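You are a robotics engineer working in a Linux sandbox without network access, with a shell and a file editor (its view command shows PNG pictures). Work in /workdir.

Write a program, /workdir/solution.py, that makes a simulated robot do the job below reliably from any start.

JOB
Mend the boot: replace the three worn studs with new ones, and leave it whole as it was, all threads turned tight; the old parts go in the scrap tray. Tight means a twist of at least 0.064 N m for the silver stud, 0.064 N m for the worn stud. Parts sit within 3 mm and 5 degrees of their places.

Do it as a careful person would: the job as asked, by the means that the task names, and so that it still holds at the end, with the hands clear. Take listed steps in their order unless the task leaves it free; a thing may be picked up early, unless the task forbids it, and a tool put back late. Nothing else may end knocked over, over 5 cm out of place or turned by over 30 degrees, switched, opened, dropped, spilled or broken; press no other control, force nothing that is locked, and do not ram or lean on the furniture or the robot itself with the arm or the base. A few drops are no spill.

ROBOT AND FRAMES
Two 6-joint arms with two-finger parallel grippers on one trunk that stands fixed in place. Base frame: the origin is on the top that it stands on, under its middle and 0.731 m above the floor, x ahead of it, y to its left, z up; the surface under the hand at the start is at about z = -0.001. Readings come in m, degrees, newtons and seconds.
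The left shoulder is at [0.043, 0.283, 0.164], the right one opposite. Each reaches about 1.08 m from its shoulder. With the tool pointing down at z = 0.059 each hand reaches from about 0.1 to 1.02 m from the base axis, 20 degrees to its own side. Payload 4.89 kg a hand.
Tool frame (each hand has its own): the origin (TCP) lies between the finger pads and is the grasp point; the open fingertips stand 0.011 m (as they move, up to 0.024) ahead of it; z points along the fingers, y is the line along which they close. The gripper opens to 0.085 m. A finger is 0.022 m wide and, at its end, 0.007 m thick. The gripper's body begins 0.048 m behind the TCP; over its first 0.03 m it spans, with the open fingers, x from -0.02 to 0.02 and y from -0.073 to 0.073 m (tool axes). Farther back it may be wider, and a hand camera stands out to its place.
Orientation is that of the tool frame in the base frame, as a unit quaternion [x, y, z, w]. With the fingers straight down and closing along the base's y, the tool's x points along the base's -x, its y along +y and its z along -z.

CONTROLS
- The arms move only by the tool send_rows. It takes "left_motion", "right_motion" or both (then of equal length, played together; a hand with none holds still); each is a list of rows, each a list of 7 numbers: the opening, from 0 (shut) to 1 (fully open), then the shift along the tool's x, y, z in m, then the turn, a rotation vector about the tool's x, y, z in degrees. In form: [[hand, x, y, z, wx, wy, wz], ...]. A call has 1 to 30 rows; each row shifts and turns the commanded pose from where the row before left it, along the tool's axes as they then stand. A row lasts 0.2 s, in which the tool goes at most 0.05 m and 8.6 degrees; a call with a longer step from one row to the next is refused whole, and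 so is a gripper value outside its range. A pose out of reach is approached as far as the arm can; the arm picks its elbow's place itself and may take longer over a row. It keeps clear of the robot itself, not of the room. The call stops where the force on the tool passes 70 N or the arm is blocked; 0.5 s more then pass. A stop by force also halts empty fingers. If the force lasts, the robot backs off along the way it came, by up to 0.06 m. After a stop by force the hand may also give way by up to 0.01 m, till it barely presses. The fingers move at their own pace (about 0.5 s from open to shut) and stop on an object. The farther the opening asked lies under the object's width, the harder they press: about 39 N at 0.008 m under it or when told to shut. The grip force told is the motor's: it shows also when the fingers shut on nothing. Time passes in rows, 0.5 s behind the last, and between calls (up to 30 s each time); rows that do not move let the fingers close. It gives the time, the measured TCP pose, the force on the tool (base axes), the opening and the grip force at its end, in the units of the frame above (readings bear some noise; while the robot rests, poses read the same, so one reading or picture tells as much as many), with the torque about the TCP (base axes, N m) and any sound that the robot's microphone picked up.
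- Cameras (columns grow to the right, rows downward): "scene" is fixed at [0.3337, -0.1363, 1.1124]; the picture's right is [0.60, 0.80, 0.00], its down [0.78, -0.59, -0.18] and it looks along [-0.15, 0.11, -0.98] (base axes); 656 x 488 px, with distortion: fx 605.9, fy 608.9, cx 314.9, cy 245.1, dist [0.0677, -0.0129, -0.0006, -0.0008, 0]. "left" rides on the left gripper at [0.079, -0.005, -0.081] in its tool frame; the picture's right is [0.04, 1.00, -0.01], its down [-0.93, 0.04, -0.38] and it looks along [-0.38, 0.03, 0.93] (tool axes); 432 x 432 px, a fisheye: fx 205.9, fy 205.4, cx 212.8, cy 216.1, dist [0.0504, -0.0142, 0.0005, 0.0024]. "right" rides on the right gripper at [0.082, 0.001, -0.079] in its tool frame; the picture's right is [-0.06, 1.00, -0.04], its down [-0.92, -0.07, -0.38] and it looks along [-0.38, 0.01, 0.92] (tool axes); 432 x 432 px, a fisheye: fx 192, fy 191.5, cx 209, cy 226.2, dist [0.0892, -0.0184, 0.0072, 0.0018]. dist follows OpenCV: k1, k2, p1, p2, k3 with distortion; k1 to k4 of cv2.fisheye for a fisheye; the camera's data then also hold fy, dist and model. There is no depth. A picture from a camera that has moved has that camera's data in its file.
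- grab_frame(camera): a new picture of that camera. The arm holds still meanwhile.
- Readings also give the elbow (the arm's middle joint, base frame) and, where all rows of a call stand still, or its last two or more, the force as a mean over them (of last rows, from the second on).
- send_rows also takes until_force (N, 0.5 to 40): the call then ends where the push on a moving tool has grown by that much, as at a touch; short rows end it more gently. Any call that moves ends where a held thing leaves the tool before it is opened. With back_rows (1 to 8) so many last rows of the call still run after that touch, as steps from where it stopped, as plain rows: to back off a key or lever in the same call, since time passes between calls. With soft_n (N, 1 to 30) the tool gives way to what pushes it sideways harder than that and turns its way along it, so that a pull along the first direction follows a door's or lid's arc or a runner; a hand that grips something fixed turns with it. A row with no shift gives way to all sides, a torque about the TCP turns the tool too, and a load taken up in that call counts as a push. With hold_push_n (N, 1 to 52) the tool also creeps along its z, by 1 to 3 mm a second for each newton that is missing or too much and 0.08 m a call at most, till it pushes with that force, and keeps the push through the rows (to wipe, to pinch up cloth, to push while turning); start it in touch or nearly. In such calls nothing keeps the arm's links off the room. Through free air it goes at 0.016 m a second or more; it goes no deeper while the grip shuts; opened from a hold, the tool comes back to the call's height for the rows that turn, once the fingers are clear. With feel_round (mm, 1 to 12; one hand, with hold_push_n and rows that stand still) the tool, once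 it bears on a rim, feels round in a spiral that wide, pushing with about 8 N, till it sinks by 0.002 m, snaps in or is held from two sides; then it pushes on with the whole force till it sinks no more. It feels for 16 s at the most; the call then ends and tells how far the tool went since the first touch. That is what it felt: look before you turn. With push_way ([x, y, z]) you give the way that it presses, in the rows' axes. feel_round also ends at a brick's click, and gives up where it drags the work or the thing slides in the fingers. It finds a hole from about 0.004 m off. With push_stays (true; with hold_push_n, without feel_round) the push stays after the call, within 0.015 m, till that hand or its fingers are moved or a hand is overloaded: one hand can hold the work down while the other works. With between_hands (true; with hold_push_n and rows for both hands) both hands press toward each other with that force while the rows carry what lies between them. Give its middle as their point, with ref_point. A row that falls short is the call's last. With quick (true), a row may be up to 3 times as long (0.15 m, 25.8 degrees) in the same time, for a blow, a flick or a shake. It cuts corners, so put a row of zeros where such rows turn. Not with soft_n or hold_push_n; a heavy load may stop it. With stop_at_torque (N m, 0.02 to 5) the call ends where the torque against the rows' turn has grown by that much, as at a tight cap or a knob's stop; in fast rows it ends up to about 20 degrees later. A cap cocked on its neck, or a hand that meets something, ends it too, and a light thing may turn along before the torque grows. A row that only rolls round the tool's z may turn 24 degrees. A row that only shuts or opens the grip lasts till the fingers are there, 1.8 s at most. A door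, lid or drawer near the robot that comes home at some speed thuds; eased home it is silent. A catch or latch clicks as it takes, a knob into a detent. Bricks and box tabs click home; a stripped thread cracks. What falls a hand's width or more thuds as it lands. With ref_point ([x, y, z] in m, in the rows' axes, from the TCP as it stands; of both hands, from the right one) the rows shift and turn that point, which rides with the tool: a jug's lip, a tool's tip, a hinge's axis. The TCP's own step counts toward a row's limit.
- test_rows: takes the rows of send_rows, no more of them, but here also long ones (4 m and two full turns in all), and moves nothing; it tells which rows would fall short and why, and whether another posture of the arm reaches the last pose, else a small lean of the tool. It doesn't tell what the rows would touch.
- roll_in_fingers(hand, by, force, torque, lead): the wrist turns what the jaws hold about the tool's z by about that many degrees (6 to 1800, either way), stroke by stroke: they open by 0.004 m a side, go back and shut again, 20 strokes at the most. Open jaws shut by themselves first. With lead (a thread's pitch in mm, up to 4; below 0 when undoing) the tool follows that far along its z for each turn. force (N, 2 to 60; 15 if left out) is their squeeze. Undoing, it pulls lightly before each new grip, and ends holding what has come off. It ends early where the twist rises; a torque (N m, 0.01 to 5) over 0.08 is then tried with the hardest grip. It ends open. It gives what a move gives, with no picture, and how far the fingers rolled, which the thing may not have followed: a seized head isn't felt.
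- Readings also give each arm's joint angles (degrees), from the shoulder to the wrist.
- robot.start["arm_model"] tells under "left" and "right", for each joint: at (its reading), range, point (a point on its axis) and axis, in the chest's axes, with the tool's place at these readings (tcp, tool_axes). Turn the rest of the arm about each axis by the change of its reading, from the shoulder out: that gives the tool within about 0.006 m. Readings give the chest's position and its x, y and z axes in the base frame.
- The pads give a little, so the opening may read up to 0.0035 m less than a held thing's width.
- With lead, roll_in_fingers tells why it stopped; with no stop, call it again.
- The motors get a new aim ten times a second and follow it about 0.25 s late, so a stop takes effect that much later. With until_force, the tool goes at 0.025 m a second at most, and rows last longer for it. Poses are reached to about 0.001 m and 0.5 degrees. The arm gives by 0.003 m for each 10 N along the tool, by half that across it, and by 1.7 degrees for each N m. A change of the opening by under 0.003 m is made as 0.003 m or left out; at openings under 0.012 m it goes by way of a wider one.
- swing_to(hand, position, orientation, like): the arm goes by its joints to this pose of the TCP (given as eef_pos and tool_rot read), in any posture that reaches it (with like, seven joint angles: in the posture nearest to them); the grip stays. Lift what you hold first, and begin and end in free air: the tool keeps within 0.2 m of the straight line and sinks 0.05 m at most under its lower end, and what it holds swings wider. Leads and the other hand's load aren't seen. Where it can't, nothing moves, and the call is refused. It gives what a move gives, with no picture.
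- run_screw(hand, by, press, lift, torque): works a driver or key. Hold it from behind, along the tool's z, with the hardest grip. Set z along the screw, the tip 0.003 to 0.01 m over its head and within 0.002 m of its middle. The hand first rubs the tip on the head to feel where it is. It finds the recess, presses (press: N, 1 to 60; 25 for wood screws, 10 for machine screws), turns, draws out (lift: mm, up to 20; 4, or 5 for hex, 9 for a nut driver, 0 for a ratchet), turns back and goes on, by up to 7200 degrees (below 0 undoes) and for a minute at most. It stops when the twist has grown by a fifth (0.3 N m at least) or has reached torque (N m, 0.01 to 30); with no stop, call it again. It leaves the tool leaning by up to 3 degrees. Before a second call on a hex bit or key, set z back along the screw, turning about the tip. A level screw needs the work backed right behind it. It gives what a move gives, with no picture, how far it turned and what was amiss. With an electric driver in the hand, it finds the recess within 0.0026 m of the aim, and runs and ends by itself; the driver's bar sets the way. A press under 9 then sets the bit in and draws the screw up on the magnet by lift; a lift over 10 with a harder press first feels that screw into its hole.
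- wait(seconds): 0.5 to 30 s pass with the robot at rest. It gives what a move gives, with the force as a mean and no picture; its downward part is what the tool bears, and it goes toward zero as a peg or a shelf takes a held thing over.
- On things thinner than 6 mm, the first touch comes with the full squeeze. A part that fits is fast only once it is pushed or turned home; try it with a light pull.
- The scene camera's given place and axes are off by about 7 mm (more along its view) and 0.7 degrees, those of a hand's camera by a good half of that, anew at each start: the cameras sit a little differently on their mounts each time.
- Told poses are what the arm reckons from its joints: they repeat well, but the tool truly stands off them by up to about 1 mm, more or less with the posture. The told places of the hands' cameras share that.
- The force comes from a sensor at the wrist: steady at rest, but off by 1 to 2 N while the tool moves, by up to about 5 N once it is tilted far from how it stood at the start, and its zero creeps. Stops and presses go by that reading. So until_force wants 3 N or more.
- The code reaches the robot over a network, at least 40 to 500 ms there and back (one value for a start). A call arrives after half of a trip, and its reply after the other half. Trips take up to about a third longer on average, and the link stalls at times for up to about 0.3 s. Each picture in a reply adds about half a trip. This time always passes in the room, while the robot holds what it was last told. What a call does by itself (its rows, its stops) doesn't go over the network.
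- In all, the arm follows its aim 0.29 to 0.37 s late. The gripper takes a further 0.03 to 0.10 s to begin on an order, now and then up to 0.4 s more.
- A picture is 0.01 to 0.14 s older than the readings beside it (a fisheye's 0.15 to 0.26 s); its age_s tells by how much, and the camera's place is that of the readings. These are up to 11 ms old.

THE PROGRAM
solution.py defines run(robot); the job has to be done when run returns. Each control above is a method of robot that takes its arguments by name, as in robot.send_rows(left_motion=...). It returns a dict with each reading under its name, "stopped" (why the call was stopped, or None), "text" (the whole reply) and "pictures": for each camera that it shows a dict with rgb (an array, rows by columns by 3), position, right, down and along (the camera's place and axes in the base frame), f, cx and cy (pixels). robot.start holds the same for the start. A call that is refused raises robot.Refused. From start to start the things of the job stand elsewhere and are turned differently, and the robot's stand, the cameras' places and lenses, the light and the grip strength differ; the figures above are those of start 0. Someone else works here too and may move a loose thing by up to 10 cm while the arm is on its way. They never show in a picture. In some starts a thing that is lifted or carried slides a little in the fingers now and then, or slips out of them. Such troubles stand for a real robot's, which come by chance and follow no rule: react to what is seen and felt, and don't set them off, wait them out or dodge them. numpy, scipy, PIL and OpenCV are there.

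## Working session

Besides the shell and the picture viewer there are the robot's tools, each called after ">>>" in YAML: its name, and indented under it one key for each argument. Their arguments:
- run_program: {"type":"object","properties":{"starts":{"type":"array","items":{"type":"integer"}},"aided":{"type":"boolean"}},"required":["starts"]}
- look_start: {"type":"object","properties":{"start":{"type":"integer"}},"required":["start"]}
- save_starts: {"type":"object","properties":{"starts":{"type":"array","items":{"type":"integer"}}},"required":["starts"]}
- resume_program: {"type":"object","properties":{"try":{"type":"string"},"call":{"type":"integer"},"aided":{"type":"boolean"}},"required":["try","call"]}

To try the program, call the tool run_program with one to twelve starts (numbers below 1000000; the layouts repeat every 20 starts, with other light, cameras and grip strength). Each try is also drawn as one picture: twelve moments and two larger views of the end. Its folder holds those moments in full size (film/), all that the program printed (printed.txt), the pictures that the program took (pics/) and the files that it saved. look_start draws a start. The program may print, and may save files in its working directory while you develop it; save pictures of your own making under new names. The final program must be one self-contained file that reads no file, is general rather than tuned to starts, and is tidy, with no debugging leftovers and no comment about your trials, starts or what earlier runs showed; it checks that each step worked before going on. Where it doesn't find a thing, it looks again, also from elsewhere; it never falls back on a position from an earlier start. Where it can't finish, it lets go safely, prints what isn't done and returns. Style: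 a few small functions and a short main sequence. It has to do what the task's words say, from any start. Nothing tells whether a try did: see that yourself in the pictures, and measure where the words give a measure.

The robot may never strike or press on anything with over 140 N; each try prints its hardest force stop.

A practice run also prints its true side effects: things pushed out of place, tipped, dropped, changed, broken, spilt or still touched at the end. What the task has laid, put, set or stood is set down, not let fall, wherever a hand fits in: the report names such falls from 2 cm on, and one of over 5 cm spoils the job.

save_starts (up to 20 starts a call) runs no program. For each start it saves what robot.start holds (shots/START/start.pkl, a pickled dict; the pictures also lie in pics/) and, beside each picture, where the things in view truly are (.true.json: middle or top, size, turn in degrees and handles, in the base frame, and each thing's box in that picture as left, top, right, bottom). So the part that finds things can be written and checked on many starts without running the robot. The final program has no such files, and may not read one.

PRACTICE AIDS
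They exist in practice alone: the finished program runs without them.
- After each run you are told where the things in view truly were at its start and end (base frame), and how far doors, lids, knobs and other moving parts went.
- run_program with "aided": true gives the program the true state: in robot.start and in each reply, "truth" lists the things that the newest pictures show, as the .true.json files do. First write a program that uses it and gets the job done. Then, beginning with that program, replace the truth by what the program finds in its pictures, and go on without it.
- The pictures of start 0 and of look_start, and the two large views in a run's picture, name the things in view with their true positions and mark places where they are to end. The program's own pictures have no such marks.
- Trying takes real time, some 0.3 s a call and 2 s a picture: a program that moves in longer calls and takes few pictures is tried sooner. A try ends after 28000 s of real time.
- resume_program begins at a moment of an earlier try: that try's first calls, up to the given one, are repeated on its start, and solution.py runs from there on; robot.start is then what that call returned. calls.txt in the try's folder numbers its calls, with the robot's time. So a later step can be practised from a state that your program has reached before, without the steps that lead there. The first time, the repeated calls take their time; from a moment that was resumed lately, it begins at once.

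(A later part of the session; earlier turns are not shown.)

```bash
cd /workdir; python3 -c "
import cv2,numpy as np
im=cv2.imread('shots/3/pics/000_scene.png')
c=im[90:460,260:500]
a=cv2.resize(c,None,fx=3,fy=3,interpolation=cv2.INTER_CUBIC)
im=cv2.imread('shots/14/pics/000_scene.png')
c=im[100:470,200:540]
b=cv2.resize(c,None,fx=3,fy=3,interpolation=cv2.INTER_CUBIC)
cv2.imwrite('tmp/z.png',np.hstack([a,b]))
"
python3 -c "
import pickle,json
for i in range(20):
    s=pickle.load(open(f'shots/{i}/start.pkl','rb'))
    print(i,s['left_eef_pos'],s['right_eef_pos'],s['right_tool_rot'],s['pictures']['scene']['position'],s['pictures']['scene']['f'],s['pictures']['scene']['rgb'].shape,s['pictures']['right']['f'],s['pictures']['right']['rgb'].shape,s['pictures']['right']['model'],s['pictures']['left']['f'], s['chest position'])
"
```

```text
0 [0.5831, 0.2189, 0.3446] [0.5222, -0.3079, 0.4214] [0.0, 1.0, 0.0, -0.001] [ 0.3337 -0.1363  1.1124] 605.9 (488, 656, 3) 192.0 (432, 432, 3) fisheye 205.9 [-0.0001, 0.0001, 0.164]
1 [0.4732, 0.0344, 0.3995] [0.4472, -0.4607, 0.4153] [0.0, 1.0, 0.0, 0.0] [ 0.4533 -0.2665  1.0567] 629.7 (488, 656, 3) 197.5 (432, 432, 3) fisheye 181.2 [-0.0001, -0.0001, 0.1641]
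2 [0.3774, 0.0914, 0.4352] [0.4818, -0.2889, 0.4292] [0.0, 1.0, 0.0, 0.0] [-0.021  -0.0914  1.066 ] 466.8 (488, 656, 3) 187.1 (432, 432, 3) fisheye 181.1 [-0.0001, -0.0002, 0.1641]
3 [0.4705, 0.0649, 0.4273] [0.5114, -0.3022, 0.4065] [0.0, 1.0, 0.0, -0.001] [ 0.1706 -0.2201  1.094 ] 659.6 (488, 656, 3) 186.5 (432, 432, 3) fisheye 194.7 [-0.0001, -0.0001, 0.1641]
4 [0.474, -0.0362, 0.4127] [0.4942, -0.4903, 0.4131] [0.0, 1.0, 0.0, 0.0] [ 0.2976 -0.376   1.097 ] 558.3 (488, 656, 3) 182.7 (432, 432, 3) fisheye 198.2 [0.0001, 0.0001, 0.1642]
5 [0.4612, 0.1118, 0.3768] [0.4909, -0.3997, 0.3437] [-0.001, 1.0, -0.001, 0.001] [ 0.4568 -0.1499  1.0499] 606.8 (488, 656, 3) 190.8 (432, 432, 3) fisheye 179.6 [-0.0002, 0.0001, 0.1639]
6 [0.537, 0.1627, 0.3821] [0.487, -0.2783, 0.3979] [0.0, 1.0, 0.0, 0.001] [0.0068 0.1589 1.0563] 490.5 (488, 656, 3) 192.9 (432, 432, 3) fisheye 198.5 [-0.0002, -0.0001, 0.164]
7 [0.4871, 0.2783, 0.3776] [0.5084, -0.2366, 0.3349] [0.0, 1.0, -0.001, -0.001] [ 0.1979 -0.1317  1.0902] 468.6 (488, 656, 3) 196.4 (432, 432, 3) fisheye 180.2 [-0.0001, 0.0001, 0.1641]
8 [0.4686, 0.0766, 0.3641] [0.4651, -0.3143, 0.3551] [0.0, 1.0, 0.0, 0.0] [ 0.1997 -0.2589  1.0448] 639.1 (488, 656, 3) 178.8 (432, 432, 3) fisheye 194.3 [0.0002, -0.0, 0.1641]
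9 [0.4638, 0.0998, 0.3999] [0.4274, -0.3631, 0.3534] [-0.001, 1.0, -0.001, 0.0] [ 0.2319 -0.1667  1.0496] 496.2 (488, 656, 3) 192.2 (432, 432, 3) fisheye 193.2 [-0.0001, 0.0, 0.1641]
10 [0.4749, -0.011, 0.4353] [0.4379, -0.3506, 0.3786] [0.0, 1.0, 0.0, 0.0] [ 0.3431 -0.07    1.0461] 666.2 (488, 656, 3) 199.0 (432, 432, 3) fisheye 192.5 [0.0, 0.0002, 0.1641]
11 [0.5217, 0.2064, 0.4039] [0.4699, -0.3066, 0.3892] [0.0, 1.0, 0.0, 0.0] [0.2006 0.248  1.0438] 589.6 (488, 656, 3) 206.7 (432, 432, 3) fisheye 190.8 [0.0001, -0.0, 0.1639]
12 [0.528, 0.1901, 0.3391] [0.4214, -0.2189, 0.442] [0.0, 1.0, 0.002, 0.0] [0.1489 0.0466 1.0661] 480.4 (488, 656, 3) 198.9 (432, 432, 3) fisheye 194.1 [0.0001, -0.0, 0.164]
13 [0.4528, 0.1427, 0.4093] [0.5876, -0.2317, 0.3666] [0.0, 1.0, 0.0, 0.0] [ 0.3092 -0.0699  1.0728] 579.9 (488, 656, 3) 183.6 (432, 432, 3) fisheye 181.5 [-0.0002, -0.0001, 0.164]
14 [0.472, 0.3037, 0.4308] [0.4734, -0.0404, 0.3888] [0.0, 1.0, 0.0, 0.0] [-0.0153  0.0487  1.0393] 563.9 (488, 656, 3) 195.6 (432, 432, 3) fisheye 196.0 [-0.0001, 0.0002, 0.164]
15 [0.3764, 0.0956, 0.4424] [0.4845, -0.2825, 0.4296] [0.0, 1.0, 0.0, 0.0] [-0.022   0.2582  1.0448] 488.7 (488, 656, 3) 193.2 (432, 432, 3) fisheye 194.7 [0.0002, -0.0, 0.164]
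16 [0.4724, 0.0494, 0.4109] [0.5304, -0.4536, 0.403] [0.0, 1.0, 0.0, 0.0] [ 0.1867 -0.3697  1.0422] 606.9 (488, 656, 3) 201.4 (432, 432, 3) fisheye 186.7 [-0.0001, 0.0001, 0.164]
17 [0.5609, -0.0077, 0.3485] [0.5744, -0.5374, 0.3964] [0.001, 1.0, 0.0, 0.0] [ 0.4187 -0.0196  1.1079] 659.6 (488, 656, 3) 184.8 (432, 432, 3) fisheye 177.4 [0.0001, -0.0001, 0.1641]
18 [0.6152, 0.276, 0.3376] [0.5048, -0.2446, 0.421] [0.001, 1.0, 0.0, 0.0] [ 0.3263 -0.3612  1.0549] 541.9 (488, 656, 3) 185.5 (432, 432, 3) fisheye 200.2 [-0.0, -0.0001, 0.1639]
19 [0.4584, 0.1262, 0.3801] [0.4643, -0.3144, 0.4331] [0.001, 1.0, 0.001, -0.001] [ 0.1306 -0.1737  1.0514] 547.6 (488, 656, 3) 196.0 (432, 432, 3) fisheye 195.1 [0.0001, 0.0, 0.1638]
```

View /workdir/tmp/z.png

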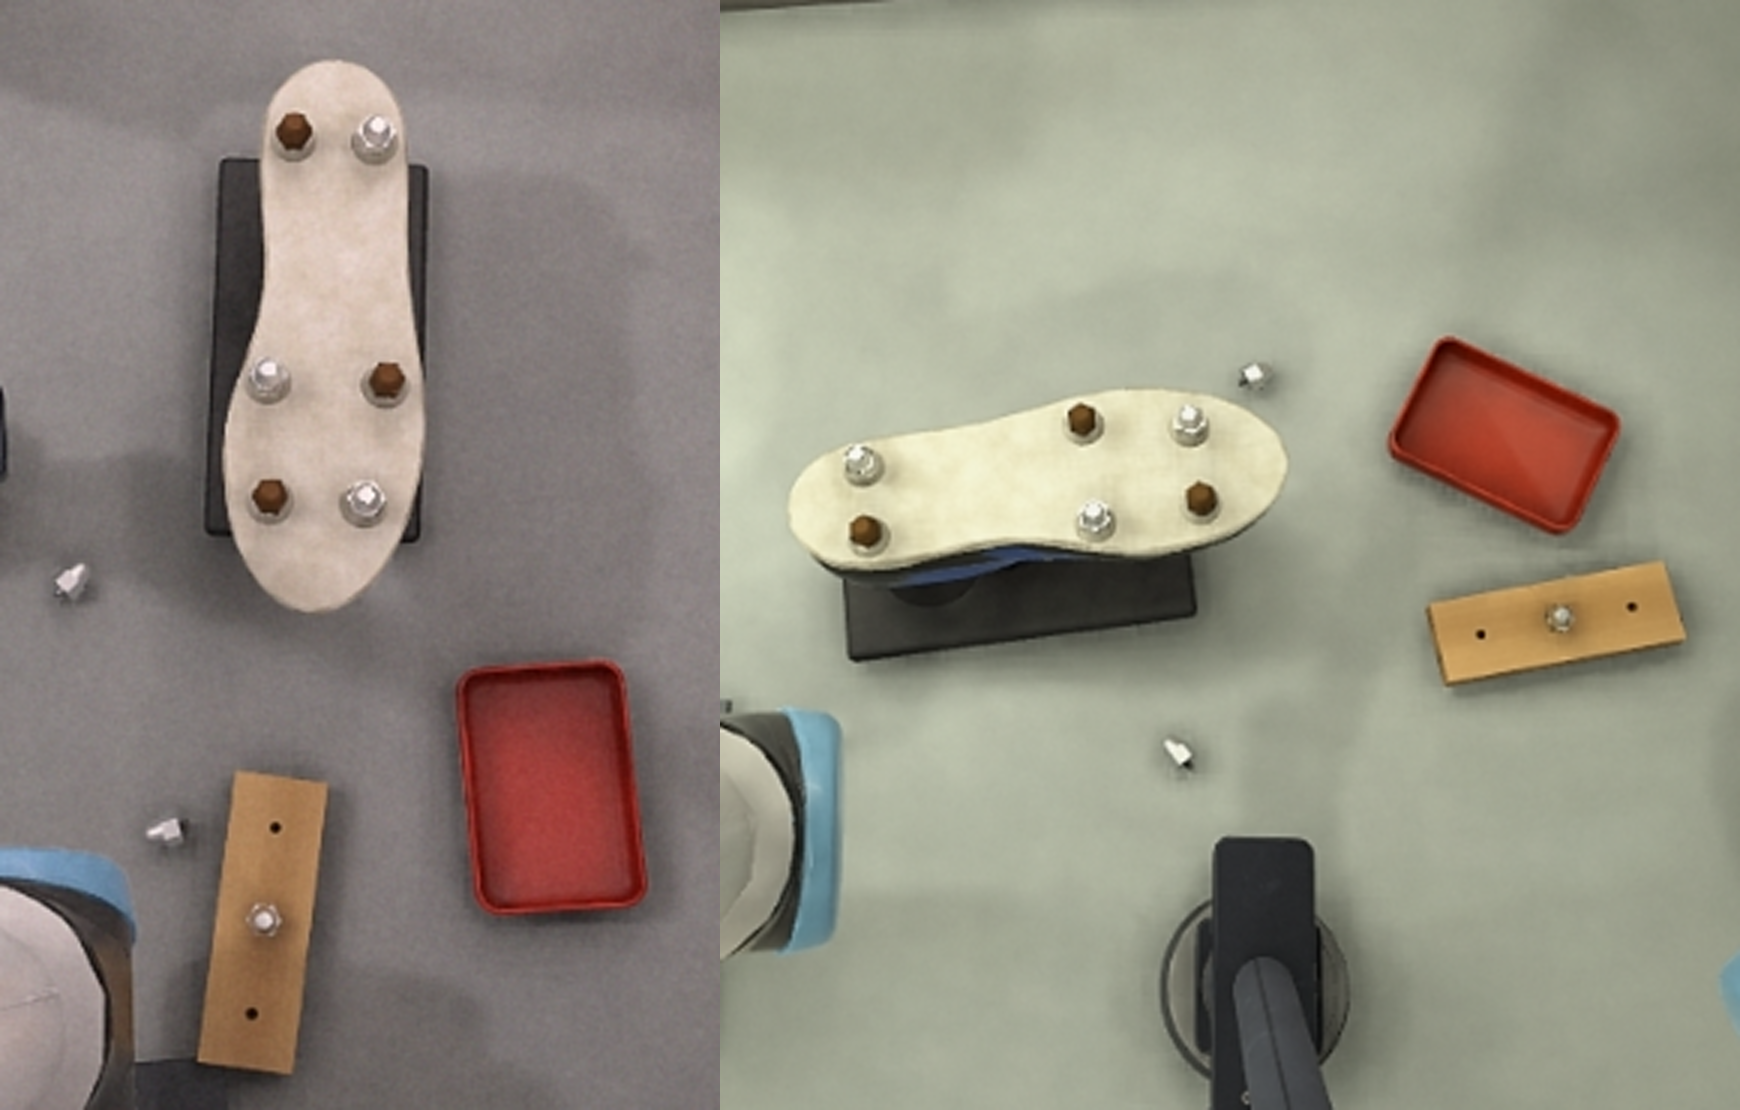

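```bash
cd /workdir; mkdir -p dev; cat > dev/base.py <<'EOF'
import numpy as np, cv2, pickle, time
from scipy.spatial.transform import Rotation as Rot

def rot(axis, deg):
    a=np.asarray(axis,float); return Rot.from_rotvec(a/np.linalg.norm(a)*np.radians(deg)).as_matrix()
DOWN=np.diag([-1.,1.,-1.])
def down(yaw=0., tilt=0.):
    return rot([0,0,1],yaw)@DOWN@rot([0,1,0],tilt)

class Arm:
    def __init__(s, robot, side):
        s.r=robot; s.side=side; s.last=robot.start; s.open=1.0; s.n=0
    def note(s, rep, tag=''):
        s.last=rep
        k=s.side
        print(f"[{tag}] t={rep['clock']} pos={rep[k+'_eef_pos']} q={rep[k+'_tool_rot']} F={rep[k+'_ft_force']} T={rep[k+'_wrist_torque']} w={rep[k+'_gripper_width']} gf={rep[k+'_finger_force']} J={rep[k+'_joint angles']} stopped={rep['stopped']} pics={list(rep.get('pictures',{}))}")
        extra=[l for l in rep['text'].split('\n') if not l.startswith(('left_','right_','chest','clock'))]
        if extra: print('    >>',' | '.join(extra))
        return rep
    @property
    def p(s): return np.array(s.last[s.side+'_eef_pos'])
    @property
    def R(s): return Rot.from_quat(s.last[s.side+'_tool_rot']).as_matrix()
    def rows(s,p,R,step=0.04,turn=8.0,p0=None,R0=None):
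        p0=s.p if p0 is None else p0; R0=s.R if R0 is None else R0
        rv=Rot.from_matrix(R0.T@R).as_rotvec()
        n=int(max(1,np.ceil(np.linalg.norm(p-p0)/step),np.ceil(np.degrees(np.linalg.norm(rv))/turn)))
        out=[]
        for i in range(n):
            Ri=R0@Rot.from_rotvec(rv*i/n).as_matrix()
            out.append([s.open,*(Ri.T@(p-p0)/n),*np.degrees(rv/n)])
        return [[float(x) for x in r] for r in out]
    def send(s,rows,tag='rows',**kw):
        for i in range(0,len(rows),30):
            rep=s.note(s.r.send_rows(**{s.side+'_motion':rows[i:i+30]},**kw),tag)
            if rep['stopped']: break
        return rep
    def move(s,p,R=None,step=0.04,turn=8.0,**kw):
        R=s.R if R is None else R
        return s.send(s.rows(np.array(p,float),R,step,turn),'move',**kw)
    def grip(s,w,n=1):
        s.open=float(np.clip(w/0.085,0,1))
        return s.send([[s.open,0,0,0,0,0,0]]*n,'grip')
    def look(s,cam=None):
        rep=s.r.grab_frame(camera=cam or s.side)
        return rep['pictures'][cam or s.side]
EOF
cat > dev/e1.py <<'EOF'
def run(robot):
    print(robot.start['truth'])
    print([m for m in dir(robot) if not m.startswith('_')])
    a=Arm(robot,'right')
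    T=robot.start['truth']
    T=T if isinstance(T,list) else T['things']
    worn=[np.array(t['centre']) for t in T if t['name']=='worn stud']
    worn.sort(key=lambda p:p[1])
    w=worn[0]
    rep=a.move([0.3,-0.1,0.33],down())
    print(rep.keys()); print(rep['text'])
    rep=robot.grab_frame(camera='right'); print(rep.keys()); print(rep['text'])
    a.move(w+[0,0,0.08],down()); a.look()
    a.grip(0.035)
    a.move(w+[0,0,0.04],down()); a.look()
    a.move(w+[0,0,0.04],down(90)); a.look()
    a.move([0.25,-0.19,0.25],down(0)); a.look()
    a.move([0.25,-0.19,0.08],down(0)); a.look()
    a.grip(0.0); a.look()
    a.grip(0.015); a.look()
    a.grip(0.085); a.look()
    a.look('scene')
EOF
cat dev/base.py dev/e1.py > solution.py
```

```text
(no output)
```

>>> run_program:
  starts: [0]
  aided: true

```text
start 0: the program ran to its end; ended at 19 s after 20 calls; force stops 0; side effects: none; picture: runs/002_start0/film.png
truly, at the start (base frame, m): silver stud middle [0.16, -0.243, 0.006], turned -74.0 degrees; silver stud middle [0.302, 0.173, 0.152], turned -87.0 degrees; silver stud middle [0.258, 0.045, 0.152], turned -87.0 degrees; silver stud middle [0.248, -0.186, 0.023], turned -38.0 degrees; silver stud middle [0.154, -0.125, 0.006], turned -16.0 degrees; silver stud middle [0.31, -0.013, 0.152], turned -87.0 degrees; worn stud middle [0.261, 0.171, 0.152], turned -87.0 degrees; worn stud middle [0.316, 0.047, 0.152], turned -87.0 degrees; worn stud middle [0.264, -0.015, 0.152], turned -87.0 degrees; scrap tray top [0.386, -0.136, 0.003], turned -119.0 degrees; rugby boot middle [0.286, 0.074, 0.072], turned -87.0 degrees
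truly, at the end (base frame, m): silver stud middle [0.16, -0.243, 0.006], turned -74.0 degrees; silver stud middle [0.302, 0.173, 0.152], turned -87.0 degrees; silver stud middle [0.258, 0.045, 0.152], turned -87.0 degrees; silver stud middle [0.248, -0.186, 0.023], turned -38.0 degrees; silver stud middle [0.154, -0.125, 0.006], turned -16.0 degrees; silver stud middle [0.31, -0.013, 0.152], turned -87.0 degrees; worn stud middle [0.261, 0.171, 0.152], turned -87.0 degrees; worn stud middle [0.316, 0.047, 0.152], turned -87.0 degrees; worn stud middle [0.264, -0.015, 0.152], turned -87.0 degrees; scrap tray top [0.386, -0.136, 0.003], turned -119.0 degrees; stud block middle [0.248, -0.186, 0.008], turned -102.0 degrees; scrap tray middle [0.386, -0.136, 0.01], turned -119.0 degrees; rugby boot middle [0.286, 0.074, 0.072], turned -87.0 degrees
]]
dict_keys(['stopped', 'text', 'taken', 'truth', 'pictures'])
taken
[move] t=4.1 pos=[0.264, -0.0141, 0.2318] q=[0.0, 1.0, -0.002, -0.001] F=[-0.9, -0.3, -1.1] T=[0.06, -0.13, -0.01] w=0.0852 gf=0.0 J=[46.2, -5.5, 0.0, 112.2, 106.6, 90.1, 46.1] stopped=None pics=[]
    >> right joints allow a turn about the tool's z of: [130.0, -220.0]
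[grip] t=5.4 pos=[0.264, -0.0141, 0.2319] q=[0.0, 1.0, 0.0, -0.001] F=[-0.7, -0.6, -0.7] T=[0.11, -0.11, -0.01] w=0.0357 gf=0.0 J=[46.1, -5.6, 0.0, 112.3, 106.7, 90.0, 46.1] stopped=None pics=[]
    >> right joints allow a turn about the tool's z of: [130.0, -220.0]
[move] t=6.3 pos=[0.2645, -0.0152, 0.192] q=[0.0, 1.0, 0.001, 0.0] F=[0.3, -0.3, -0.6] T=[0.07, 0.05, 0.03] w=0.0357 gf=0.0 J=[46.0, -3.7, 0.0, 116.9, 113.2, 89.9, 45.9] stopped=None pics=[]
    >> right joints allow a turn about the tool's z of: [130.0, -220.0]
[move] t=9.6 pos=[0.2646, -0.0153, 0.1916] q=[-0.707, 0.707, -0.001, 0.002] F=[-0.5, -0.8, -0.3] T=[0.13, -0.07, 0.0] w=0.0357 gf=0.1 J=[46.0, -3.7, 0.0, 117.0, 113.4, 90.1, -44.0] stopped=None pics=[]
    >> right joints allow a turn about the tool's z of: [220.0, -130.0]
[move] t=12.9 pos=[0.2505, -0.1894, 0.251] q=[0.001, 1.0, 0.0, -0.003] F=[-0.4, 0.3, -1.4] T=[-0.05, -0.06, 0.0] w=0.0357 gf=0.1 J=[23.7, -31.5, 0.0, 126.4, 94.5, 89.9, 23.9] stopped=None pics=[]
    >> right joints allow a turn about the tool's z of: [150.0, -190.0]
[move] t=14.8 pos=[0.2505, -0.1905, 0.0802] q=[0.001, 1.0, -0.001, 0.002] F=[-0.8, -0.1, -0.5] T=[0.03, -0.12, 0.02] w=0.0357 gf=0.2 J=[23.8, -19.5, 0.0, 147.7, 128.4, 90.2, 23.8] stopped=None pics=[]
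    >> right joints allow a turn about the tool's z of: [150.0, -190.0]
[grip] t=16.1 pos=[0.2503, -0.1906, 0.0797] q=[0.001, 1.0, -0.001, 0.003] F=[-0.5, -0.2, -0.6] T=[0.04, -0.07, 0.01] w=0.0 gf=31.6 J=[23.8, -19.5, 0.0, 147.8, 128.5, 90.2, 23.8] stopped=None pics=[]
    >> right joints allow a turn about the tool's z of: [150.0, -190.0]
[grip] t=17.4 pos=[0.2503, -0.1906, 0.0797] q=[0.001, 1.0, -0.001, 0.003] F=[-0.8, -0.1, -0.5] T=[0.01, -0.1, 0.01] w=0.0147 gf=0.2 J=[23.8, -19.5, 0.0, 147.8, 128.6, 90.2, 23.8] stopped=None pics=[]
    >> right joints allow a turn about the tool's z of: [150.0, -190.0]
[grip] t=18.9 pos=[0.2502, -0.1905, 0.0798] q=[0.001, 1.0, -0.001, 0.003] F=[-0.5, 0.0, -0.5] T=[0.01, -0.06, 0.01] w=0.0852 gf=0.1 J=[23.8, -19.5, 0.0, 147.8, 128.6, 90.2, 23.8] stopped=None pics=[]
    >> right joints allow a turn about the tool's z of: [150.0, -190.0]
```

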